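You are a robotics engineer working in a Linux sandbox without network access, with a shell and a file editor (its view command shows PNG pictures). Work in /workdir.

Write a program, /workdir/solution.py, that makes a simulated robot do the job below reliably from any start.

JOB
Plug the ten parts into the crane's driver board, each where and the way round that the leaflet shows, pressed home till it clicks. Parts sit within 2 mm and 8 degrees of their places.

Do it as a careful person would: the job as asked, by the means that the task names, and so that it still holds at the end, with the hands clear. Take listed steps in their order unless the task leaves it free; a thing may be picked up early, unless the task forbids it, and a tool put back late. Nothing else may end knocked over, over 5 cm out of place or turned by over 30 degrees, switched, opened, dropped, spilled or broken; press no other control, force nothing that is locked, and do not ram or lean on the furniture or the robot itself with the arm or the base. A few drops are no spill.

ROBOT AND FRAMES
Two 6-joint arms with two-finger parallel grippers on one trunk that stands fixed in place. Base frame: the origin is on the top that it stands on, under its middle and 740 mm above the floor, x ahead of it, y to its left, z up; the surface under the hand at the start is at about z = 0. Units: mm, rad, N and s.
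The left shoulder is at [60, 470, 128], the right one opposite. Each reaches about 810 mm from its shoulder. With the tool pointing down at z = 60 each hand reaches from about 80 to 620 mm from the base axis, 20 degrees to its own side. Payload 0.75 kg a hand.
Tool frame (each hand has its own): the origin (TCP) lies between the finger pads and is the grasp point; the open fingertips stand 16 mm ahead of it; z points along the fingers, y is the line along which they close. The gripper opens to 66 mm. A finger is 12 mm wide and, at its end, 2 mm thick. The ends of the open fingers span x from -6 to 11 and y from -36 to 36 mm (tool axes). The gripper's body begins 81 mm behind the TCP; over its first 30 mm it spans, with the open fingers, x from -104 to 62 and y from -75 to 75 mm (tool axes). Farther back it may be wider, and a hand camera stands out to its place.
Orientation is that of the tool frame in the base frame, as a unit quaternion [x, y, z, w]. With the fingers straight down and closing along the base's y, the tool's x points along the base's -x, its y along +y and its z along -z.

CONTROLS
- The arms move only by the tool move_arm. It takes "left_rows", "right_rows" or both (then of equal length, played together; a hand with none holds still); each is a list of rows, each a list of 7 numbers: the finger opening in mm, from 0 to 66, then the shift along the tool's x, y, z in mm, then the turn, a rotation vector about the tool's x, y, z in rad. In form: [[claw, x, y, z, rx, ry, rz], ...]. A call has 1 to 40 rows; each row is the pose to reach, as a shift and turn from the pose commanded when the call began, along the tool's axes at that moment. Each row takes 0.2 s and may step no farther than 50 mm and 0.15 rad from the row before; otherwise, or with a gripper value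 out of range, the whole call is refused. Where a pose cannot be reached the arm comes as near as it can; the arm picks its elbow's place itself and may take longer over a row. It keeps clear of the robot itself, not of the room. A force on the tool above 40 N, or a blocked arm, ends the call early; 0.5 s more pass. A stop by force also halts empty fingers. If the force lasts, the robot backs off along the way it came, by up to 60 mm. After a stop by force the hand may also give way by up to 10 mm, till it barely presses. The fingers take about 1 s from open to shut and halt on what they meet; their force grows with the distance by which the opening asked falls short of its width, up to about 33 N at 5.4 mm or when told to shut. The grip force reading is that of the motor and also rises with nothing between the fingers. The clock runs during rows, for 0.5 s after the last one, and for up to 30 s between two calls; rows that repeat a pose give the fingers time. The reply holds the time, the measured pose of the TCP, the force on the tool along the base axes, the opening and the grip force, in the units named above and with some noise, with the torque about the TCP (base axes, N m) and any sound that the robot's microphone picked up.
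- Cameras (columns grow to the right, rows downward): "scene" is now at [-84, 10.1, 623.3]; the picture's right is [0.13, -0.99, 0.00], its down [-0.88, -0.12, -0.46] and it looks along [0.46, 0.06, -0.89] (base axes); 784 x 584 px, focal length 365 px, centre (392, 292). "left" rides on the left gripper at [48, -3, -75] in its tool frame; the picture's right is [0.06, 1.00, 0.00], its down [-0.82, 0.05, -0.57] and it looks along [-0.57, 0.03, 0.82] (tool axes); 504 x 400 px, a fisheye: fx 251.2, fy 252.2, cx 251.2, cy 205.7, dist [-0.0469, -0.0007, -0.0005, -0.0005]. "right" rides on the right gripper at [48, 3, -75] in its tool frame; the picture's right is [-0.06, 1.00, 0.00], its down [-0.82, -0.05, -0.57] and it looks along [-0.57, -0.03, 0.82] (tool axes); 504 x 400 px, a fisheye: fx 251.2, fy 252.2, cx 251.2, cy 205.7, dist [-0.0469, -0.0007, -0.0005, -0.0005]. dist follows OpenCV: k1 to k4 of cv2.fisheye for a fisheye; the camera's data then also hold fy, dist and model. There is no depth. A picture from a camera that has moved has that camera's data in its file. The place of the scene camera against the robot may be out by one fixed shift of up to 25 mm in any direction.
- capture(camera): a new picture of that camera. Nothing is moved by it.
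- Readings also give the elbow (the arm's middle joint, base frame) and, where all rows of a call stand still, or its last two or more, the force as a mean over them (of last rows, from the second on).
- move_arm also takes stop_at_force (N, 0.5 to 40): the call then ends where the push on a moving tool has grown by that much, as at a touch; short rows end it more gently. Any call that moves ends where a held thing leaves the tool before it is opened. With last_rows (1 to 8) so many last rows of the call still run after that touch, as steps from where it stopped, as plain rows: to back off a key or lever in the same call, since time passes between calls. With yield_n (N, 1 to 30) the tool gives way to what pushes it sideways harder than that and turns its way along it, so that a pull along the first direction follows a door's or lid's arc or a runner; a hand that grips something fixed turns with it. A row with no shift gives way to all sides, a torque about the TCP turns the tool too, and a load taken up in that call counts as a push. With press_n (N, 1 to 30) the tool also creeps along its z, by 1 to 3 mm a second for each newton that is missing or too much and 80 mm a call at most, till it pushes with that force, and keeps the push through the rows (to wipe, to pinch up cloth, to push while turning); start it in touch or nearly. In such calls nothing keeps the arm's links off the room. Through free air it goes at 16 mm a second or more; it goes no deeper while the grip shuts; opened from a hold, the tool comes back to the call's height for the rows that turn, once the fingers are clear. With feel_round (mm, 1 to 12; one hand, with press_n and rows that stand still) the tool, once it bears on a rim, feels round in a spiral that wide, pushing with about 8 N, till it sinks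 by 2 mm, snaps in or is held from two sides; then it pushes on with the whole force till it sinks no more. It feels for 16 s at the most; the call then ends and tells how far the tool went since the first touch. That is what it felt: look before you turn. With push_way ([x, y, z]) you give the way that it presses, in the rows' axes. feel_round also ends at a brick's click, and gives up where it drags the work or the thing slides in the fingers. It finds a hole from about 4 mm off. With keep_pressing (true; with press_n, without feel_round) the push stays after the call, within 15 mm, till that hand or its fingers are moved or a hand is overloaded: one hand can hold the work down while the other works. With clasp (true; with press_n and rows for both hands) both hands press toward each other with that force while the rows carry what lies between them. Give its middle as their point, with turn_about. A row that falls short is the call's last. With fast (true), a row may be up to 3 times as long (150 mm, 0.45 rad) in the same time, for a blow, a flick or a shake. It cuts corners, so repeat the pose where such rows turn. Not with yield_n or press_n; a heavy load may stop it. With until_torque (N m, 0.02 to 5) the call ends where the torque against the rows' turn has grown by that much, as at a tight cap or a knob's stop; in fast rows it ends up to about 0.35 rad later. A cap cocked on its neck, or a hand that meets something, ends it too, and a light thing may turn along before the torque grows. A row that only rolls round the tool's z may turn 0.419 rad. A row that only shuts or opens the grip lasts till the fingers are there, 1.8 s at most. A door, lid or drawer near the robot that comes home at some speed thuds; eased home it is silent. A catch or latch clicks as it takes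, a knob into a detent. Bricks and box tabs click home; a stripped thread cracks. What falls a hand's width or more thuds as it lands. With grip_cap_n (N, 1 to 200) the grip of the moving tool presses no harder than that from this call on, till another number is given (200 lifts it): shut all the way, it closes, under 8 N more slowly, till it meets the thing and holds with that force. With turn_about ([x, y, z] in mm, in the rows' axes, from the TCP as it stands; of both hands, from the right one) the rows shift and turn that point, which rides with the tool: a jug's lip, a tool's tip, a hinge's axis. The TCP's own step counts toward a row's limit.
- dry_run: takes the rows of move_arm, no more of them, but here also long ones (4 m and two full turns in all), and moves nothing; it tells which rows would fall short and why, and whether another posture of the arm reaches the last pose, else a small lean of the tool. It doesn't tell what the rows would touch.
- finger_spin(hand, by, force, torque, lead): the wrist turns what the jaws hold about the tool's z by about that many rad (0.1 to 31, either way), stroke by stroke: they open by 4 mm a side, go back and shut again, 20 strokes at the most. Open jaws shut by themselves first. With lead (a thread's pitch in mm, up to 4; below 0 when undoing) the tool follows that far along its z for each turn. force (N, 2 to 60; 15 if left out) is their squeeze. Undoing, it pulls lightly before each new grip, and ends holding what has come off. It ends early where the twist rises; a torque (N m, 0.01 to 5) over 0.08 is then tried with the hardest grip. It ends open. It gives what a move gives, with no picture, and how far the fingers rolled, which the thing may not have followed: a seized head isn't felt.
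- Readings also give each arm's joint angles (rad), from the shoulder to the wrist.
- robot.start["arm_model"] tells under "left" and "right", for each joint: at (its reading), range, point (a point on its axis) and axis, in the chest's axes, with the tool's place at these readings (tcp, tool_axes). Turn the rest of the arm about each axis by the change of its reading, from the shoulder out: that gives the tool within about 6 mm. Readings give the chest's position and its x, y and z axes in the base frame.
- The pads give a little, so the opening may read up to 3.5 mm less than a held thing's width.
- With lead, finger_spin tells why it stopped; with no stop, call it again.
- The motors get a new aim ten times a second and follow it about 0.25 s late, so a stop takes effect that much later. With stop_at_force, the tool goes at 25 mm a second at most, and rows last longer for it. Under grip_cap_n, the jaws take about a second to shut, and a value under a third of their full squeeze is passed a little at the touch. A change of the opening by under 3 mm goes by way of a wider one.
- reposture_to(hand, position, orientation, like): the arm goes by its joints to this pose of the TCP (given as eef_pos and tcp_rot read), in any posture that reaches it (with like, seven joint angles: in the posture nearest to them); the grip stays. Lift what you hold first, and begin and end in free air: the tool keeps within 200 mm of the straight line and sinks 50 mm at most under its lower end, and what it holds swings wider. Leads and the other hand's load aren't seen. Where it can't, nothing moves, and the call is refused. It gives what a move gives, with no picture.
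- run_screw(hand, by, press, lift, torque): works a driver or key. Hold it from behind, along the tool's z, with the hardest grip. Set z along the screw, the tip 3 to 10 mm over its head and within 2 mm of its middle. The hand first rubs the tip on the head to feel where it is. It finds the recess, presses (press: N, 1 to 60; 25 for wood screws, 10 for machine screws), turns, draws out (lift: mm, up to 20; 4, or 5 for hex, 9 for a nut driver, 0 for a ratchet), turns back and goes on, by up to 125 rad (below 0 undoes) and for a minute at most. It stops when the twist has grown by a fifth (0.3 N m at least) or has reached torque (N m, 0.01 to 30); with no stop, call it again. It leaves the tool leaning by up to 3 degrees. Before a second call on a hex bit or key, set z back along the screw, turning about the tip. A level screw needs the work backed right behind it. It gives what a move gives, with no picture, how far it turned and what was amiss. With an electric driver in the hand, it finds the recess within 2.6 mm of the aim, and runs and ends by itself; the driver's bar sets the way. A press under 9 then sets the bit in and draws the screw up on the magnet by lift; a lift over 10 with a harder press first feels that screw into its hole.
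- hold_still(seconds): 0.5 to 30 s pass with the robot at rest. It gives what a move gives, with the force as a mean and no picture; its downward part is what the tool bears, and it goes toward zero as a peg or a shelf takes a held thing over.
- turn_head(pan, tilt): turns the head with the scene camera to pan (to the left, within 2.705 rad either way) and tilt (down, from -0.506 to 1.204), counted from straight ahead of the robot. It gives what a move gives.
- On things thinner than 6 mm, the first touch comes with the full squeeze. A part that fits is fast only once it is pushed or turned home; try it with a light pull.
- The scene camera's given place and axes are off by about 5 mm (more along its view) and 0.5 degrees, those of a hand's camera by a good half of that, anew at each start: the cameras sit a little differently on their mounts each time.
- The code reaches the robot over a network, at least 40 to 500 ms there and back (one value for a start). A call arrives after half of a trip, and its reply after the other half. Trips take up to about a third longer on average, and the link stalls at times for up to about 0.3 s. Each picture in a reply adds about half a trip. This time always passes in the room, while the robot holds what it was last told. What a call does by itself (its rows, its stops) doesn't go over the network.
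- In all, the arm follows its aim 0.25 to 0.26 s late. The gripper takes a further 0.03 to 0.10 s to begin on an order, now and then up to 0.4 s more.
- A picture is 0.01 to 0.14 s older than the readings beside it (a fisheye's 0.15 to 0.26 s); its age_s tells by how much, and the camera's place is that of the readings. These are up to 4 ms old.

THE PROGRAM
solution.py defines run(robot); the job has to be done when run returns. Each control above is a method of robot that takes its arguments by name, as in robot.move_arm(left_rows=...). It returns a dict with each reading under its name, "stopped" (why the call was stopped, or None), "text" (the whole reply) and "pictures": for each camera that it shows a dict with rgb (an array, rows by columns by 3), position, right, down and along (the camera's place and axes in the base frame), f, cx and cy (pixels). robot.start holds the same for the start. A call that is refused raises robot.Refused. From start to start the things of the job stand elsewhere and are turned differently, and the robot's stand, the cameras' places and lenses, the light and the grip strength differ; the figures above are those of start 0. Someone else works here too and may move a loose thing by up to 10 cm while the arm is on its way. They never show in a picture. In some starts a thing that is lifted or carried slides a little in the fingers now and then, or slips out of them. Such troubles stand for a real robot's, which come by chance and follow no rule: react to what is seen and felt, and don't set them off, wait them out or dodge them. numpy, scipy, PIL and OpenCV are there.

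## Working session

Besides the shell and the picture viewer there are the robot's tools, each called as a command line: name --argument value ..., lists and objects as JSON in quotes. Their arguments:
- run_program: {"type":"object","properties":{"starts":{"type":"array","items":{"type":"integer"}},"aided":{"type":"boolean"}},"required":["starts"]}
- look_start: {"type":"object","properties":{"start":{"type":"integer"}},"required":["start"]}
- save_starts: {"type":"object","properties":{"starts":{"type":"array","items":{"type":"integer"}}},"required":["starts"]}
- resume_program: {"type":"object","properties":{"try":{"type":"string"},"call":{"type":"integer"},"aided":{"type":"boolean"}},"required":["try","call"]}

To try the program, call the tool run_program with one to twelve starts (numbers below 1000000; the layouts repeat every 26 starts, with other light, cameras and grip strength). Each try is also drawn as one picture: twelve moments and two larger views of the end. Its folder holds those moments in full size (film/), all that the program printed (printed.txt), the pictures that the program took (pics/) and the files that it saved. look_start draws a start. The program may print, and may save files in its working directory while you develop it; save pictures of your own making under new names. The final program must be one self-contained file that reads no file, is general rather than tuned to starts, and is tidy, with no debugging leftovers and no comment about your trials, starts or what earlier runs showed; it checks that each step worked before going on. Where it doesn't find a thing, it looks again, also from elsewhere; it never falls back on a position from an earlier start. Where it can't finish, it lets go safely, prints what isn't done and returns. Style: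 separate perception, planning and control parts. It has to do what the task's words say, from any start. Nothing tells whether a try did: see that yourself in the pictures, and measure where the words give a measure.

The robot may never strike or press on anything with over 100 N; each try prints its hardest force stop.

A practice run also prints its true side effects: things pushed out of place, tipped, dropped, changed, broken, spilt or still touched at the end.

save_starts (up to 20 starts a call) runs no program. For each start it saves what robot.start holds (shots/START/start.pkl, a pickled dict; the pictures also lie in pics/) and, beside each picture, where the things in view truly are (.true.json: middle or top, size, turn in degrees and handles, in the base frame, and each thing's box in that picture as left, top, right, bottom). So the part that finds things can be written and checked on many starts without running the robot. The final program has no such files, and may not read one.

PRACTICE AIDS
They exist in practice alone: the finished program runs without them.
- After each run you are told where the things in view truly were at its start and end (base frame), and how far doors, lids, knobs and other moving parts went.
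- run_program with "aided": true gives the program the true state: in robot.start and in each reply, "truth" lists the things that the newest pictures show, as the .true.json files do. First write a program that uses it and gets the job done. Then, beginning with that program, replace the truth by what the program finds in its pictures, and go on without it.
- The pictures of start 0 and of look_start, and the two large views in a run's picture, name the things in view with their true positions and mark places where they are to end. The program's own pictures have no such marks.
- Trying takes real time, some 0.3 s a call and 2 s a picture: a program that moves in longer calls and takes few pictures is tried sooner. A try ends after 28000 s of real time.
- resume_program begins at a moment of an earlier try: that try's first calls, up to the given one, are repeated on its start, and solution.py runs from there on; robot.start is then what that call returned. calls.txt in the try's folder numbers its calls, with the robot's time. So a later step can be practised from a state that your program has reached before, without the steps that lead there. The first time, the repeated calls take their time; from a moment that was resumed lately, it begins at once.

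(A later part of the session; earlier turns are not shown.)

```bash
cd /workdir && sed -n 1600,2080p solution.py
```

```text
class RoutePlanner:
    """Finds the cheapest chain of carries from where a part lies to its socket.

    Between two carries the part rests on a free spot, where the other arm may take it over or
    it is gripped anew from another side. Clearances are checked only along promising chains.
    """

    LONGEST = 4

    def __init__(self, socket, board, models, fixed, loose, spots):
        self.kind, self.models, self.fixed, self.loose = socket.kind, models, fixed, loose
        self.holds = [(side, grasp) for side in models for grasp in grasps_of(self.kind)]
        self.seats = self.kind.alike(board @ socket.seat())
        self.ups = (Y, -Y) if self.kind is FUSE else (Z, X, -X, Y, -Y)
        self.rests = [(self.kind.lying(up, yaw, place), max(60 - room, 0) / 60 + 0.01 * rank + self._tippiness(up))
                      for rank, (place, room) in enumerate(spots)
                      for yaw in np.arange(0, 360, 30) * DEG for up in self.ups]

    def _tippiness(self, up):
        if up[2] or self.kind is FUSE:
            return 0
        return 0.3 * (np.abs(up[:2]) @ self.kind.girth) / min(self.kind.girth)

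    def _reach_costs(self, places):
        tools = places[:, None] @ np.array([grasp.tool for _, grasp in self.holds])
        costs = lean_cost(tools)
        costs[-len(self.seats):] *= 1 if self.kind is FUSE else 7
        for side, model in self.models.items():
            some = np.isfinite(costs) & np.array([side == other for other, _ in self.holds])
            q = model.joints(tools[some])
            leeway = model.kinematics.leeway(q)
            costs[some] += np.where(leeway > 0.04, np.maximum(0.25 - leeway, 0) + 0.03 * np.abs(q[:, 5]), np.inf)
        costs[-len(self.seats):, [side != "left" for side, _ in self.holds]] = np.inf
        return costs

    @staticmethod
    def _tightness(off_fixed, off_loose):
        if off_fixed < -4:
            return np.inf
        return max(2 - off_fixed, 0) ** 2 / 20 + max(3 - off_loose, 0) / 8

    def _floor_cost(self, up, grasp):
        """The least that the clearance costs for a part lying that way up, wherever it lies."""
        tool = self.kind.lying(up, 0, 0 * Z) @ grasp.tool
        if np.isinf(lean_cost(tool)):
            return np.inf
        points, needs = hand_points(grasp.opening)
        room_left = np.min(apply(tool, points)[:, 2] - needs)
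        return self._tightness(room_left, room_left)

    def _clearance_cost(self, part, hold, seated):
        side, grasp = self.holds[hold]
        tool, hand = part @ grasp.tool, hand_points(grasp.width + RELEASE if seated else grasp.opening)
        room_left = self.fixed[side].arm_clearance(self.models[side], self.models[side].joints(tool), hand)
        return self._tightness(room_left, self.loose.clearance(tool, hand))

    def _cheapest(self, costs):
        """The cost of the cheapest chain, and the chain as pairs of place and hold for each grip and each release."""
        carrying = np.array([1 + grasp.cost for _, grasp in self.holds])
        staying_there = np.r_[np.inf, [cost for _, cost in self.rests], np.zeros(len(self.seats))]
        totals, steps, best = np.r_[0, np.full(len(costs) - 1, np.inf)], [], (np.inf, 0, 0)
        for count in range(1, self.LONGEST + 1):
            gripped = totals[:, None] + costs
            released = gripped.min(0) + carrying + costs
            steps.append((gripped.argmin(0), released.argmin(1)))
            totals = released.min(1) + staying_there
            seat = len(costs) - len(self.seats) + totals[-len(self.seats):].argmin()
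            best = min(best, (totals[seat], count, seat))
            totals[-len(self.seats):] = np.inf
        cost, count, place = best
        chain = []
        for source, hold in reversed(steps[:count]):
            chain = [(source[hold[place]], hold[place]), (place, hold[place])] + chain
            place = chain[0][0]
        return cost, chain

    def first_moves(self, part, sides, failed):
        """The first carries of the best chains, by arms of those sides. `failed` lists tool poses to shun.

        Where no square grip will do, or one has failed, the fingers may come a little askew and turn
        the part as they shut.
        """
        ways = [self._first_carries(part, skew * DEG, sides, failed) for skew in (0, 8, -8, 16, -16)]
        return (move for _, move in (heapq.merge(*ways, key=FIRST) if failed else itertools.chain(*ways)))

    def _first_carries(self, part, skew, sides, failed):
        """The first carries with the fingers askew by that angle, each with its chain's cost; the cheapest first."""
        askew = turned(part, rot(Z * skew), self.kind.middle(part))
        places = np.array([askew] + [rest for rest, _ in self.rests] + self.seats)
        costs, checked = self._reach_costs(places), set()
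        costs[0, [side not in sides for side, _ in self.holds]] = np.inf
        for (index, (_, grasp)), tool in itertools.product(enumerate(self.holds), failed):
            miss = invert(tool) @ askew @ grasp.tool
            if norm(apply(miss, FINGER_TIP) - FINGER_TIP) < 20 and abs(miss[1, 1]) > np.cos(25 * DEG):
                costs[0, index] += 1.2 if turn_angle(miss, EYE) < 25 * DEG else 0.5
        tightness = np.zeros(costs.shape)
        for first, up in enumerate(self.ups, 1):
            tightness[first:-len(self.seats):len(self.ups)] = [self._floor_cost(up, grasp) for _, grasp in self.holds]
        for slack in np.linspace(0, 4, 300):
            cost, chain = self._cheapest(costs + tightness)
            if np.isinf(cost):
                return
            hoped = sum(tightness[step] for step in chain)
            first_grips = [(0, hold) for hold in np.flatnonzero(np.isfinite(costs[0]))]
            for place, hold in set(chain + first_grips) - checked:
                tightness[place, hold] = self._clearance_cost(places[place], hold, place > len(self.rests))
                checked.add((place, hold))
            worse = sum(tightness[step] for step in chain) - hoped
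            if worse <= slack:
                place, hold = chain[1]
                side, grasp = self.holds[hold]
                grasp = Grasp(invert(part) @ askew @ grasp.tool, grasp.width, grasp.cost)
                yield cost + worse + abs(skew), Move(side, grasp, places[place], place > len(self.rests))
                costs[0, hold] = np.inf


# ---- Feeling for a socket --------------------------------------------------------------

class MouthSearch:
    """Where the part has to come down to enter its socket, given where it did not."""

    STEP, PLAY = 0.15, 0.6

    def __init__(self, unsure):
        """`unsure` is the level direction in which the part's place in the hand is least known."""
        line = np.arange(-30, 31) * self.STEP
        self.offsets = np.stack(np.meshgrid(line, line), -1)
        along, across = self.offsets @ unsure, self.offsets @ (unsure[::-1] * [1, -1])
        self.belief = sum(share * np.exp(-0.5 * ((along / 1.4) ** 2 + across ** 2) / spread ** 2) / spread ** 2
                          for share, spread in ((0.8, 0.5), (0.2, 1.2)))

    def missed(self, offset):
        self.belief *= 1 - 0.85 * np.exp(-(norm(self.offsets - offset) / self.PLAY) ** 3)

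    def best(self):
        chance = cv2.GaussianBlur(self.belief, (0, 0), 0.4 / self.STEP)
        return self.offsets[np.unravel_index(chance.argmax(), chance.shape)]


# ======================================================================================
# Control
# ======================================================================================

class Setback(Exception):
    """A step did not work."""


@dataclass
class Load:
    """A part in a hand."""
    kind: Kind
    width: float
    pose: np.ndarray  # in the tool's frame
    source: np.ndarray  # the tool's pose when it was gripped


class Arm:
    """One arm with its gripper and camera. Poses are true ones, by way of the calibration.

    Each joint sags under its aim and sticks until the aim is off by more than its friction. The
    aims allow for both, and for a bias that is learnt from where each move ends.
    """

    FRICTION = np.array([2, 16, 6.5, 1.5, 3, 1.5]) * 1e-3  # rad
    STIFFNESS = np.array([100, 265, 227, 15, 40, 10]) * 1e3  # N mm per rad
    WEIGHTS = np.array([11, 6])  # N, as if at the elbow and at the wrist
    SHOULDER = np.eye(6)[1]
    FINE = np.array([False, True, False, True, True, True])  # the joints that do fine work
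    MOST_BIAS = 0.025
    ROW_SHIFT, ROW_TURN, ROWS = 46.0, 0.145, 40

    def __init__(self, robot, side, rest):
        self.robot, self.side = robot, side
        self.kinematics = Kinematics(robot.start, side)
        self.bias, self.load = np.zeros(6), None
        self.clicks = 0  # parts heard to snap in, less those heard to pop out
        self._read(robot.start)
        self.aim, self.opening = self._aim_for(self.q, 0), WIDE_OPEN
        self.gains = white_balance(robot.start["pictures"][side])
        camera = Picture(robot.start["pictures"][side]).read_pose
        self.model = Calibration(self.kinematics, invert(self.kinematics.forward(self.q)) @ camera)
        self.rest = self.kinematics.inverse(rest)

    def _read(self, reply):
        turn = Rotation.from_quat(reply[f"{self.side}_tcp_rot"]).as_matrix()
        self.q = self.kinematics.inverse(pose(turn, reply[f"{self.side}_eef_pos"]))
        self.angles, self.width = reply[f"{self.side}_joint angles"], reply[f"{self.side}_grip_width"]
        for heard in re.findall(r"heard:(.*)", reply["text"]):
            self.clicks += heard.count("snap") - heard.count("pop")

    @property
    def tool(self):
        return self.model.tool(self.q)

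    def look(self):
        picture = Picture(self.robot.capture(camera=self.side)["pictures"][self.side], self.gains)
        picture.pose = self.model.tool(self.model.joints_of(picture)) @ self.model.mount
        picture.hidden = finger_mask(picture, self.model.mount, self.width)
        return picture

    def _steps(self, aims, pace):
        """The aims with as many between them as keeps each row within its limits."""
        steps = [self.aim]
        for goal in aims:
            count, longest = 1, np.inf
            while longest > 1:
                between = np.linspace(steps[-1], goal, count + 1)
                tools = [self.kinematics.forward(q) for q in between]
                longest = max(max(norm((a - b)[:3, 3]) / self.ROW_SHIFT, turn_angle(a, b) / self.ROW_TURN)
                              for a, b in zip(tools, tools[1:])) / pace
                count = int(np.ceil(count * longest))
            steps += list(between[1:])
        return steps[1:]

    def _rows(self, aims):
        origin = self.kinematics.forward(self.aim)
        rows = [[float(self.opening), *difference(origin, self.kinematics.forward(q)).tolist()] for q in aims]
        return {f"{self.side}_rows": rows}

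    def play(self, aims, pace=1.0, rest=0):
        """Sends the joints' aims along a path, and holds the last for so many rows."""
        steps = self._steps([*aims, *[aims[-1]] * rest], pace)
        for first in range(0, len(steps), self.ROWS):
            some = steps[first:first + self.ROWS]
            try:
                reply = self.robot.move_arm(**self._rows(some))
            except self.robot.Refused as refusal:
                raise Setback(refusal) from None
            self._read(reply)
            self.aim = some[-1]
            if reply["stopped"] or "out of reach" in reply["text"]:
                self._aim_afresh()
            if reply["stopped"]:
                raise Setback(reply["stopped"])

    def _aim_afresh(self):
        """Where the robot has changed the aim by itself, makes the pose where the arm stands the aim again."""
        self.aim, self.bias, tool = self.q, np.zeros(6), self.kinematics.forward(self.q)
        with contextlib.suppress(self.robot.Refused):
            self._read(self.robot.reposture_to(
                hand=self.side, position=tool[:3, 3].tolist(), like=list(self.angles),
                orientation=Rotation.from_matrix(tool[:3, :3]).as_quat().tolist()))

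    def may_follow(self, path):
        """Whether the robot, which guards against meeting itself, would let the arm go through those postures."""
        aims = [self._aim_for(q, 0) for q in path]
        ever_coarser = (self._steps(aims, 1.3 ** n) for n in itertools.count())
        steps = next(steps for steps in ever_coarser if len(steps) <= self.ROWS)
        try:
            reply = self.robot.dry_run(**self._rows(steps))
        except self.robot.Refused:
            return False
        return "fall short" not in reply["text"]

    def _aim_for(self, q, way):
        """The aims that bring joints to q as they move that way, or that let them rest there."""
        elbow, wrist = (self.kinematics.links(q)[:2] - self.kinematics.shoulder) @ rot(Z * q[0])[:, 0]
        sag = np.r_[0, self.WEIGHTS @ (elbow, wrist), self.WEIGHTS[1] * (wrist - elbow), 0, 0, 0] / self.STIFFNESS
        return q - sag + self.bias + np.clip(way / 0.002, -1, 1) * self.FRICTION

    def _learn(self, shortfall):
        self.bias = np.clip(self.bias + 0.65 * np.clip(shortfall, -0.015, 0.015), -self.MOST_BIAS, self.MOST_BIAS)

    def follow(self, path, pace=1.0, rest=0):
        """Goes through postures, having first taken up the joints' slack."""
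        moves = [(q, way) for q, way in zip(path, np.diff([self.q, *path], axis=0)) if np.any(way)]
        if moves:
            self.play([self._aim_for(*move) for move in [(self.q, moves[0][1])] + moves], pace, rest)
        if np.abs(path[-1] - self.q).max() > 0.07:
            self._aim_afresh()
            raise Setback(f"the {self.side} arm did not get where it was sent")
        if rest or pace < 0.5:
            self._learn(path[-1] - self.q)
            if np.abs(self.bias).max() >= self.MOST_BIAS:
                self._aim_afresh()

    def glide(self, tool, pace=0.4, rest=0):
        """Goes to a pose nearby in a straight line."""
        start, way = self.tool, difference(self.tool, tool)
        shares = np.linspace(0, 1, 2 + int(norm(way[:3]) / (self.ROW_SHIFT * pace)))[1:]
        self.follow([self.model.joints(start @ nudge(share * way)) for share in shares], pace, rest)

    def _rates(self, q, point):
        """How a point of the tool moves, and the tool turns about the vertical, with each joint."""
        tool = self.model.tool(q)
        return np.array([np.r_[apply(moved - tool, point), rotvec(moved @ invert(tool))[2]]
                         for moved in map(self.model.tool, q + 1e-4 * np.eye(6))]).T * 1e4

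    def _fine_posture(self, tool, point, height, start=None):
        """The posture, reached by the fine joints, with the tool's point so high over its place."""
        q = np.array(self.q if start is None else start)
        for _ in range(2):
            now = self.model.tool(q)
            way = np.r_[apply(tool - now, point) + Z * height, rotvec(tool @ invert(now))[2]] * (1, 1, 1, 100)
            rates = self._rates(q, point)[:, self.FINE] * np.c_[[1, 1, 1, 100]]
            q[self.FINE] += np.linalg.solve(rates.T @ rates + 15 ** 2 * np.eye(4), rates.T @ way)
        return q

    def lower(self, tool, point, height, hop=None):
        """Sinks till the tool's point is so high over its place in that pose, and gives its offset.

        Below that place it may come to bear on something. With `hop` it first rises that high.
        """
        def aim(level, way):
            return np.where(self.FINE, self._aim_for(self._fine_posture(tool, point, level), way), self.aim)

        down = self._fine_posture(tool, point, -2) - self._fine_posture(tool, point, 0)
        start, aims = apply(self.tool - tool, point)[2], []
        if hop is not None:
            start = hop - 1
            lifted = aim(hop, -down) - 0.004 * self.SHOULDER
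            aims = [np.where(self.SHOULDER, lifted, self.aim), lifted, lifted, aim(start, down)]
        levels = np.linspace(start, height, 2 + int(abs(start - height) / 3))[1:]
        self.play(aims + [aim(level, down) for level in levels])
        offset = apply(self.tool - tool, point)
        self._learn(self._fine_posture(tool, point, height if height > 0 else min(offset[2], 1)) - self.q)
        return offset

    def approach(self, tool, point, heights):
        """Comes down over a pose: first with all joints, then in fine steps through those heights."""
        for above in (6, 4, 2):
            over = self.model.tool(self._fine_posture(tool, point, heights[0] + above, self.model.joints(tool)))
            self.glide(over, 0.3)
            if norm(apply(self.tool - over, point)[:2]) < 2 and turn_angle(self.tool, over) < 0.8 * DEG:
                break
        for height in heights:
            self.lower(tool, point, height)

    def press(self, point, force):
        """Pushes a point of the tool straight down with about that force."""
        self.play([self._aim_for(self.q, self.SHOULDER) - self._rates(self.q, point)[2] * force / self.STIFFNESS], 0.15)

    def grip(self, opening):
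        self.opening = min(opening, WIDE_OPEN)
        self.play([self.aim], rest=1)


# ---- Moving about and looking ----------------------------------------------------------

class Station:
    """The robot at its bench: both arms, what is known round them, and safe travel."""

    def __init__(self, robot):
        self.robot, self.bench, self.finder = robot, Bench(), BoardFinder()
        self.gains = white_balance(robot.start["pictures"]["scene"])
        self.arms = {"left": Arm(robot, "left", pose(facing(-0.4), (290, 380, 150))),
                     "right": Arm(robot, "right", pose(facing(0.6), (280, -350, 200)))}

    def other(self, arm):
        return self.arms["right" if arm.side == "left" else "left"]

    def fixed_blocks(self, arm):
        """What the arm must never touch, the other hand at its rest included."""
        hand = self.other(arm).model.tool(self.other(arm).rest)
        return self.bench.fixed_blocks() + [(hand, np.array([-105, -78, -240]), np.array([65, 78, 20]))]

    def room(self, arm):
        return Room(self.fixed_blocks(arm) + self.bench.loose_blocks())

    @property
    def clicks(self):
        return sum(arm.clicks for arm in self.arms.values())

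    def arm_for(self, place):
        """The arm to look at a place with: the one on the board's side, if it reaches."""
        left, right = self.arms.values()
        reach = [norm((place - arm.kinematics.shoulder)[:2]) for arm in (left, right)]
        return left if reach[0] < max(575, reach[1]) else right

    def _paths(self, arm, goal):
        hand = hand_points(max(arm.width, arm.opening), arm.load and apply(arm.load.pose, arm.load.kind.shape.corners))
        return plan_paths(self.room(arm), arm.model, hand, arm.q, goal, arm.rest)

    def _permitted_path(self, arm, goal):
        """One of the best ways to a posture that the robot itself has nothing against, or None."""
        return next(filter(arm.may_follow, itertools.islice(self._paths(arm, goal), 4)), None)

    @staticmethod
    def _near_mast(arm, q):
        return norm(arm.model.tool(q)[:2, 3]) < 240

    def admits(self, arm, q):
        """Whether the arm may take a posture. Near the mast the robot is asked."""
        if not self._near_mast(arm, q):
            return True
        self.park(self.other(arm))
        return self._permitted_path(arm, q) is not None

    def travel(self, arm, goal, rest=2):
        """Takes an arm to a posture, with the other one out of the way."""
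        if goal is not arm.rest:
            self.park(self.other(arm))
        path = self._permitted_path(arm, goal) if self._near_mast(arm, goal) or self._near_mast(arm, arm.q) else None
        arm.follow(path or next(self._paths(arm, goal)), 1.0, rest)

    def park(self, *arms):
        for arm in arms:
            if np.abs(arm.q - arm.rest).max() > 0.1:
                self.travel(arm, arm.rest, rest=0)

    def survey(self):
        """Looks over the table with the scene camera. Gives the board's rough pose, or None."""
        self.park(*self.arms.values())
        self.bench.survey(Picture(self.robot.capture(camera="scene")["pictures"]["scene"], self.gains))
        return rough_board(self.bench.view.picture)

    def catch_up(self):
        """Surveys the table, and measures the board anew if it has been moved."""
        seen, board = self.survey(), self.bench.board
        if seen is not None and (norm((seen - board)[:2, 3]) > 20 or abs(seen[:3, 0] @ board[:3, 1]) > 6 * DEG):
            self.find_board([seen, seen @ HALF_TURN])
            self.survey()

    def find_board(self, guesses):
        """Looks for the board from above, near those poses, and tells if it is there."""
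        picture = self.look_at(self.arms["left"], guesses[0][:3, 3], 220)
        found = picture and self._read_board(picture, guesses)[0]
        if found:
            board = picture.pose @ found[0]
            if norm(apply(board - self.bench.board, box_corners(*PLATE))).max() > 3:
                self.bench.board, self.bench.bare = board, None
        return bool(found)

    def _read_board(self, picture, guesses):
        """The board's measurement (or None) in a picture from a hand, and the guess that it bears out."""
        (rough, _), guess = max(((self.finder.search(picture, invert(picture.pose) @ guess), guess)
                                 for guess in guesses), key=lambda option: option[0][1])
        found = self.finder.measure(picture, rough)
        return found if found and len(found[1]) > 8 else None, guess

    def look_at(self, arm, target, distance, earlier=()):
        """A picture of the target from another side than the earlier ones, or None."""
        eyes = [picture.pose[:3, 3] for picture in earlier]
        postures = plan_views(self.room(arm), arm.model, target, distance, eyes)
        goal = next((q for q in postures if self.admits(arm, q)), None)
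        if goal is None:
            return None
        if not arm.load:
            arm.opening = WIDE_OPEN
        self.travel(arm, goal)
        return arm.look()

    def get_ready(self):
        """Clears the view, finds the board and calibrates both arms on it."""
        for arm in self.arms.values():
            arm.follow([arm.rest])
        bench = self.bench
        for pan, tilt in ((0.4, 1.0), (-0.2, 1.0), (0.1, 0.85), (0.1, 1.1)):
            bench.board = seen = self.survey()
            if seen is not None:
                break
            self.robot.turn_head(pan=pan, tilt=tilt)
        else:
            raise Setback("the driver board is not in sight")
        bench.survey(bench.view.picture)
        self._calibrate(self.arms["left"], False)
        bench.board = self.arms["left"].model.board
        bench.add_landmark(seen[:3, 3], bench.board[:3, 3])
        bench.survey(bench.view.picture)
        self._calibrate(self.arms["right"], True)

    def _calibrate(self, arm, board_is_known):
        model = arm.model
        model.reset(self.bench.board, board_is_known)
        for count in (8, 14):
            for q in plan_calibration(self.room(arm), model, arm.q, count):
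                self.travel(arm, q)
                picture = arm.look()
                ways_round = [model.board] + [model.board @ HALF_TURN] * (not board_is_known and not model.views)
                found, board = self._read_board(picture, ways_round)
                if found:
                    if not model.views:
                        model.reset(board, board_is_known)
                    model.add_view(picture, *found[1:])
                    if model.misfit() > 1:
                        raise Setback("the views of the board do not agree")
            if len(model.views) >= 5:
                return
        raise Setback(f"the {arm.side} camera cannot read the board")
```

```bash
cd /workdir && sed -n 2080,2480p solution.py
```

```text
# ---- Finding a part --------------------------------------------------------------------

@dataclass
class Find:
    """A loose part as one arm has seen it."""
    kind: Kind
    arm: Arm
    pose: np.ndarray

    @property
    def middle(self):
        return self.kind.middle(self.pose)


class Seeker:
    """Finds loose parts: roughly with the scene camera, then exactly with a hand's camera."""

    CLOSE, FAR, TRAILS = 140, 280, 6

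    def __init__(self, station):
        self.station, self.bench = station, station.bench

    def find(self, kind):
        """A loose part of that kind, or None. After each false trail the table is surveyed anew."""
        tried = []
        for _ in range(self.TRAILS):
            self.station.catch_up()
            place = next(self._untried(self.bench.sightings(kind), tried), None)
            if place is None:
                break
            if found := self.examine(kind, place):
                if norm(found.middle - place) < 35:
                    self.bench.add_landmark(place, found.middle)
                return found
        return self._sweep(kind)

    def _sweep(self, kind):
        """Seeks a part all over the table with the hands' cameras."""
        tried = []
        for target in np.array([(x, y, 0.0) for y in (40, 210, 380, -130, -300) for x in (150, 320, 490)]):
            picture = self.station.look_at(self.station.arm_for(target), target, self.FAR)
            if picture is not None:
                view, odd = self._flattened(picture, target, 150)
                for place in self._untried([at for at, _ in view.sightings(kind, odd, 0.3)[:2]], tried):
                    if found := self.examine(kind, place):
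                        return found
        return None

    @staticmethod
    def _untried(places, tried):
        """Hands out the places that are not yet among those tried, and adds each to them."""
        for place in places:
            if all(norm(place - other) > 20 for other in tried):
                tried.append(place)
                yield place

    def _flattened(self, picture, place, half):
        view = TableView(picture, place[:2] - half, place[:2] + half - 1e-3, max(place[2], 8))
        return view, view.odd * self.bench.within_reach(view)

    def examine(self, kind, place, doubt=45, arm=None):
        """Looks closely for a part within so many mm of the place. Gives a Find or None."""
        arm = arm or self.station.arm_for(place)
        pictures = [self.station.look_at(arm, place, self.CLOSE)]
        if pictures[0] is None:
            return None
        view, odd = self._flattened(pictures[0], place, 90)
        sightings = [(likeness * np.exp(-0.5 * (norm(at - place) / doubt) ** 2), at)
                     for at, likeness in view.sightings(kind, odd) if norm(at - place) < 1.3 * doubt]
        place = max(sightings, key=FIRST, default=(0, place))[1]
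        for _ in range(3):
            picture = self.station.look_at(arm, place, self.CLOSE, pictures)
            pictures = [picture] * (picture is not None) + pictures
            part, views, lead = identify_part(pictures, kind, place, self.bench.floors(place))
            sure = min(evidence(views, part), certainty(views, part) + 0.15)
            if sure < 0.6 * CLEAR or lead < -0.1:
                return None
            place = kind.middle(part)
            if picture is None or (sure > CLEAR and lead > 0.06):
                break
        if sure < CLEAR or lead < 0:
            return None
        self.bench.revise(place, neighbours_of(views, part))
        return Find(kind, arm, part)


# ---- Picking up and putting down -------------------------------------------------------

class Carrier:
    """Grips parts and sets them down."""

    HOVER = 30.0

    def __init__(self, station):
        self.station = station

    def pick(self, found, grasp):
        """Grips and lifts a part, and measures how it sits in the hand."""
        arm, kind = found.arm, found.kind
        arm.opening = WIDE_OPEN
        self.station.travel(arm, arm.model.joints(shifted(found.pose @ grasp.tool, Z * self.HOVER)))
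        part = relocate_part(arm.look(), kind, found.pose)
        if part is None:
            raise Setback(f"the {kind.name} is no longer where it was seen")
        tool = part @ grasp.tool
        if not any(self._straddle(arm, tool, opening, -3 if kind is FUSE else 0)
                   for opening in (grasp.opening, grasp.width + 6, grasp.width + 3)):
            raise Setback(f"the fingers do not get down beside the {kind.name}")
        arm.grip(0)
        self._check_width(arm, kind, grasp.width)
        arm.load = Load(kind, grasp.width, squared(kind, invert(arm.tool) @ part), arm.tool)
        self.inspect(arm, False)
        arm.glide(shifted(arm.tool, Z * 45))

    @staticmethod
    def _straddle(arm, tool, opening, height):
        """Brings the fingers down to a pose, aiming so high over it. Tells if nothing was in their way."""
        if apply(arm.tool - tool, FINGER_TIP)[2] < 25:
            arm.glide(shifted(arm.tool, Z * 8))
        arm.grip(opening)
        arm.approach(tool, FINGER_TIP, (5, 2.5))
        for _ in range(3):
            short = arm.lower(tool, FINGER_TIP, height)[2]
            if short < 2 or short - height > 8:
                break
            height -= min(short - 1, 3)
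        return short < 4

    @staticmethod
    def _check_width(arm, kind, width):
        if not -3.2 < arm.width - width < 1.2:
            raise Setback(f"the {kind.name} is not square in the fingers, which are {arm.width:.0f} mm apart")

    def inspect(self, arm, carried):
        """Measures anew how the load sits in the hand, and gives the picture."""
        load, picture = arm.load, arm.look()
        self._check_width(arm, load.kind, load.width)
        held = locate_held(picture, arm.model.mount, load.kind, load.pose, carried)
        if held is None:
            raise Setback(f"the {load.kind.name} does not sit in the fingers as it should")
        load.pose = held
        return picture

    def put_down(self, arm, tool):
        """Lowers the load over that pose of the tool till it bears on the floor, lets go and rises."""
        self.station.travel(arm, arm.model.joints(shifted(tool, Z * self.HOVER)), rest=0)
        arm.approach(tool, FINGER_TIP, (6, 3))
        for height in (-2.5, -5.5, -8.5):
            if arm.lower(tool, FINGER_TIP, height)[2] > height + 1.3:
                break
        self.let_go(arm, 12)

    @staticmethod
    def let_go(arm, wider):
        arm.grip(max(arm.width + 1 + wider, arm.opening))
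        arm.load = None
        arm.glide(shifted(arm.tool, Z * 40))

    def unload(self, arm):
        """Empties the hand after a setback: a part that is still held goes back onto the table."""
        if arm.load:
            arm.grip(0)
        if arm.load and arm.width > 3:
            arm.glide(shifted(arm.tool, Z * 15))
            self.put_down(arm, self._way_back(arm))
        else:
            self.let_go(arm, RELEASE if arm.opening == 0 else 0)

    def _way_back(self, arm):
        """The tool's pose for laying the load down as it lay: where it came from, unless that is the board."""
        load, bench = arm.load, self.station.bench
        lay = load.source @ load.pose
        foot = np.r_[load.kind.middle(lay)[:2], load.kind.bottom(lay)]
        if bench.is_on_board(foot, BOARD_HALF):
            for spot, _ in bench.free_spots():
                tool = shifted(load.source, spot - foot)
                if arm.kinematics.leeway(arm.model.joints(tool)) > -0.05:
                    return tool
        return load.source


# ---- Plugging in -----------------------------------------------------------------------

class Plugger:
    """Brings a held part into its socket and presses it till it clicks."""

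    HOVER, PECKS = 24.0, 8
    HAND_FORCES, TIP_FORCES = (7, 12), (10, 15, 20, 25)

    def __init__(self, station, carrier):
        self.station, self.bench, self.carrier = station, station.bench, carrier

    def plug(self, arm, socket, goal):
        """Plugs the arm's load in. `goal` tells which of its equal ways round is meant."""
        load, seat, clicks, search = arm.load, invert(self.bench.board) @ goal, arm.clicks, None
        silent = 0
        for _ in range(4):
            before = load.pose
            self._sight(arm, shifted(seat, Z * (socket.depth + self.HOVER)))
            if search is None or norm((load.pose - before)[:3, 3]) > 0.8:
                search = MouthSearch(unit(np.cross(arm.tool[:3, 1], Z)[:2]))
            tips, home = load.pose[:3, 3], self.bench.board @ seat @ invert(load.pose)
            if self._enter(arm, shifted(home, Z * socket.depth), tips, search):
                self._press(arm, home, tips, self.HAND_FORCES, clicks)
                offset, silent = apply(arm.tool - home, tips), silent + 1
                if arm.clicks > clicks or (silent > 1 and norm(offset[:2]) < 1.4 and offset[2] < 2.6):
                    break
                if norm(offset[:2]) > 2.8:
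                    raise Setback(f"the {load.kind.name} gives way to the side")
        else:
            raise Setback(f"the {load.kind.name} does not go in")
        self.carrier.let_go(arm, self._room_to_open(arm))
        if not self.confirm(arm, socket, clicks):
            raise Setback(f"the {load.kind.name} is not home")

    def _room_to_open(self, arm):
        """By how much the fingers can open without meeting the parts that are already in."""
        room = Room(self.bench.in_base(self.bench.seated_blocks()) + ROBOT_BLOCKS)
        clear = itertools.takewhile(lambda wider: room.clearance(arm.tool, hand_points(arm.load.width + wider)) > 2.5,
                                    RELEASE + np.arange(3, 13, 3))
        return max(clear, default=RELEASE)

    def _sight(self, arm, hover):
        """Holds the load at that pose over the board, and measures both in one picture."""
        load, board = arm.load, self.bench.board
        tool = board @ hover @ invert(load.pose)
        if norm((tool - arm.tool)[:2, 3]) < 10:
            arm.glide(shifted(arm.tool, Z * (tool - arm.tool)[2, 3]), rest=2)
        else:
            self.station.travel(arm, arm.model.joints(tool))
        picture = self.carrier.inspect(arm, True)
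        blocks = self.bench.board_blocks() + [load.kind.block(invert(board) @ arm.tool @ load.pose)]
        found = self.station.finder.measure(picture, invert(picture.pose) @ board, (1, 0.3 * DEG), blocks, 3)
        if found:
            self.bench.board = picture.pose @ found[0]
        elif self.station.find_board([board]):
            self.station.travel(arm, arm.model.joints(self.bench.board @ hover @ invert(load.pose)))
        else:
            raise Setback("the board is not where it was")

    def _enter(self, arm, on_rim, tips, search):
        """Sets the part down lightly here and there till it sinks in, not beside the socket. Tells if it did."""
        clicks, beside = arm.clicks, 1.9 if arm.load.kind is FUSE else 2.6
        arm.approach(shifted(on_rim, np.r_[search.best(), 0]), tips, (6, 4, 2))
        for peck in range(self.PECKS):
            aside = np.r_[search.best(), 0]
            offset = aside + arm.lower(shifted(on_rim, aside), tips, -3.5, 4 if peck else None)
            if -2.5 < offset[2] < -0.9:
                offset = aside + arm.lower(shifted(on_rim, aside), tips, -6)
            if arm.clicks > clicks or (offset[2] < -2.5 and norm(offset[:2]) < beside):
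                return True
            search.missed(offset[:2])
        return False

    @staticmethod
    def _press(arm, home, point, forces, clicks):
        """Presses ever harder toward that pose till there is one more click; then eases off."""
        for force in forces:
            offset = apply(arm.tool - home, point)
            if arm.clicks > clicks or offset[2] < -4 or norm(offset[:2]) > 4:
                break
            arm.press(point, force)
        arm.press(point, 1)

    def _press_on_top(self, arm, socket):
        """Presses on a part in its socket with the shut fingertips. Tells if its top is at the right height."""
        top = max(piece.high[2] for piece in socket.kind.shape.solids if np.all(piece.low[:2] * piece.high[:2] < 0))
        place, clicks = apply(self.bench.board @ socket.seat(), Z * top), arm.clicks
        yaw = heading(place - arm.kinematics.shoulder) - np.clip(arm.q[5], -2.5, 2.5)
        tool = pose(facing(yaw), place) @ pose(shift=-FINGER_TIP)
        self.station.travel(arm, arm.model.joints(shifted(tool, Z * 35)))
        arm.grip(0)
        arm.approach(tool, FINGER_TIP, (socket.depth + 1,))
        arm.lower(tool, FINGER_TIP, -1)
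        self._press(arm, tool, FINGER_TIP, self.TIP_FORCES, clicks)
        height = apply(arm.tool - tool, FINGER_TIP)[2]
        arm.glide(shifted(arm.tool, Z * 35))
        return -1.2 < height < 2.2

    def confirm(self, arm, socket, clicks):
        """Whether a part is home, and the right way round.

        One that has added no click to that number is pressed again. It must then click, or else both
        feel and look home.
        """
        feels_home = arm.clicks > clicks or self._press_on_top(arm, socket)
        arm.grip(WIDE_OPEN)
        looks_home, turned_about = judge_seat(arm.look(), socket.kind, self.bench.board @ socket.seat())
        return (arm.clicks > clicks or (feels_home and looks_home)) and not turned_about


# ---- The job ---------------------------------------------------------------------------

class Job:
    """Fills the sockets in the leaflet's order, checking each step and trying again where one fails."""

    ROUNDS, SETBACKS, CARRIES = 3, 8, 7

    def __init__(self, robot):
        self.station = Station(robot)
        self.bench, self.arms = self.station.bench, self.station.arms
        self.seeker, self.carrier = Seeker(self.station), Carrier(self.station)
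        self.plugger = Plugger(self.station, self.carrier)

    def run(self):
        if any(self._attempt("Getting ready", self.station.get_ready) for _ in range(self.ROUNDS)):
            for _ in range(self.ROUNDS):
                for socket in SOCKETS:
                    if socket not in self.bench.seated:
                        self._fill(socket)
                self._attempt("Last check", self._review)
        any(self._attempt("Standing clear", self.station.park, *self.arms.values()) for _ in range(self.ROUNDS))
        for socket in SOCKETS:
            if socket not in self.bench.seated:
                print(f"Not done: no {socket.kind.name} is plugged into {socket.label}.")

    def _attempt(self, label, step, *arguments):
        """Takes a step and tells if it went through. After a setback the hands are emptied safely."""
        try:
            step(*arguments)
            return True
        except Setback as setback:
            print(f"{label}: {setback}")
        for arm in self.arms.values():
            for _ in range(3 if np.abs(arm.q - arm.rest).max() > 0.1 else 0):
                with contextlib.suppress(Setback):
                    self.carrier.unload(arm)
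                    break
        return False

    def _fill(self, socket):
        shunned = []
        any(self._attempt(socket.label, self._fetch, socket, shunned) for _ in range(self.SETBACKS))

    def _fetch(self, socket, shunned):
        """Finds a part and carries it, by stages if need be, into the socket.

        `shunned` gathers the tool poses of the grips that came to nothing.
        """
        found = self.seeker.find(socket.kind)
        if found is None:
            print(f"{socket.label}: no loose {socket.kind.name} is in sight")
            return
        for _ in range(self.CARRIES):
            found, move = self._plan(socket, found, shunned)
            shunned.append(found.pose @ move.grasp.tool)
            self.carrier.pick(found, move.grasp)
            if move.final:
                self.plugger.plug(found.arm, socket, move.goal)
                self.bench.seated.append(socket)
                return
            self.carrier.put_down(found.arm, move.goal @ invert(found.arm.load.pose))
            shunned.pop()
            found = self._see_again(socket.kind, socket.kind.middle(move.goal))
        raise Setback(f"the {socket.kind.name} cannot be brought the right way round")

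    def _see_again(self, kind, place, arm=None):
        found = self.seeker.examine(kind, place, 20, arm)
        if found is None:
            raise Setback(f"the {kind.name} is not where it was")
        return found

    def _plan(self, socket, found, shunned):
        """The next carry, and the part as seen by the arm that is to make it."""
        sides = list(self.arms)
        while move := self._next_move(socket, found, sides, shunned):
            if move.side != found.arm.side:
                sides.remove(move.side)
                found = self._see_again(socket.kind, found.middle, self.arms[move.side])
                move = self._next_move(socket, found, [move.side], shunned)
            if move:
                return found, move
        raise Setback(f"no hand can get at the {socket.kind.name}")

    def _next_move(self, socket, found, sides, shunned):
        def admitted(move):
            arm, tools = self.arms[move.side], (found.pose @ move.grasp.tool, move.goal @ move.grasp.tool)
            return all(self.station.admits(arm, arm.model.joints(shifted(tool, Z * lift - 8 * unit(tool[:3, 3]))))
                       for tool in tools for lift in (0, 45))

        fixed = {side: Room(self.station.fixed_blocks(arm)) for side, arm in self.arms.items()}
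        models = {side: arm.model for side, arm in self.arms.items()}
        loose = Room(self.bench.loose_blocks() + ROBOT_BLOCKS)
        planner = RoutePlanner(socket, self.bench.board, models, fixed, loose, self.bench.free_spots())
        return next(filter(admitted, planner.first_moves(found.pose, sides, shunned)), None)

    def _review(self):
        """While a click is missing, presses the parts again; if it stays so, strikes off those not home."""
        arm, seated = self.arms["left"], self.bench.seated
        doubtful = [socket for socket in seated[::-1]
                    if self.station.clicks < len(seated) and not self.plugger.confirm(arm, socket, arm.clicks)]
        if self.station.clicks < len(seated):
            self.bench.seated = [socket for socket in seated if socket not in doubtful]


def run(robot):
    Job(robot).run()
```

```bash
cd /workdir && cp solution.py bak/final031.py && python3 -m pyflakes solution.py 2>&1 | head; grep -n -i -E "open\(|pickle|truth|start ?[0-9]|debug|trial" solution.py | head
```

```text
python3.13: No module named pyflakes
2293:        self.carrier.let_go(arm, self._room_to_open(arm))
2297:    def _room_to_open(self, arm):
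```

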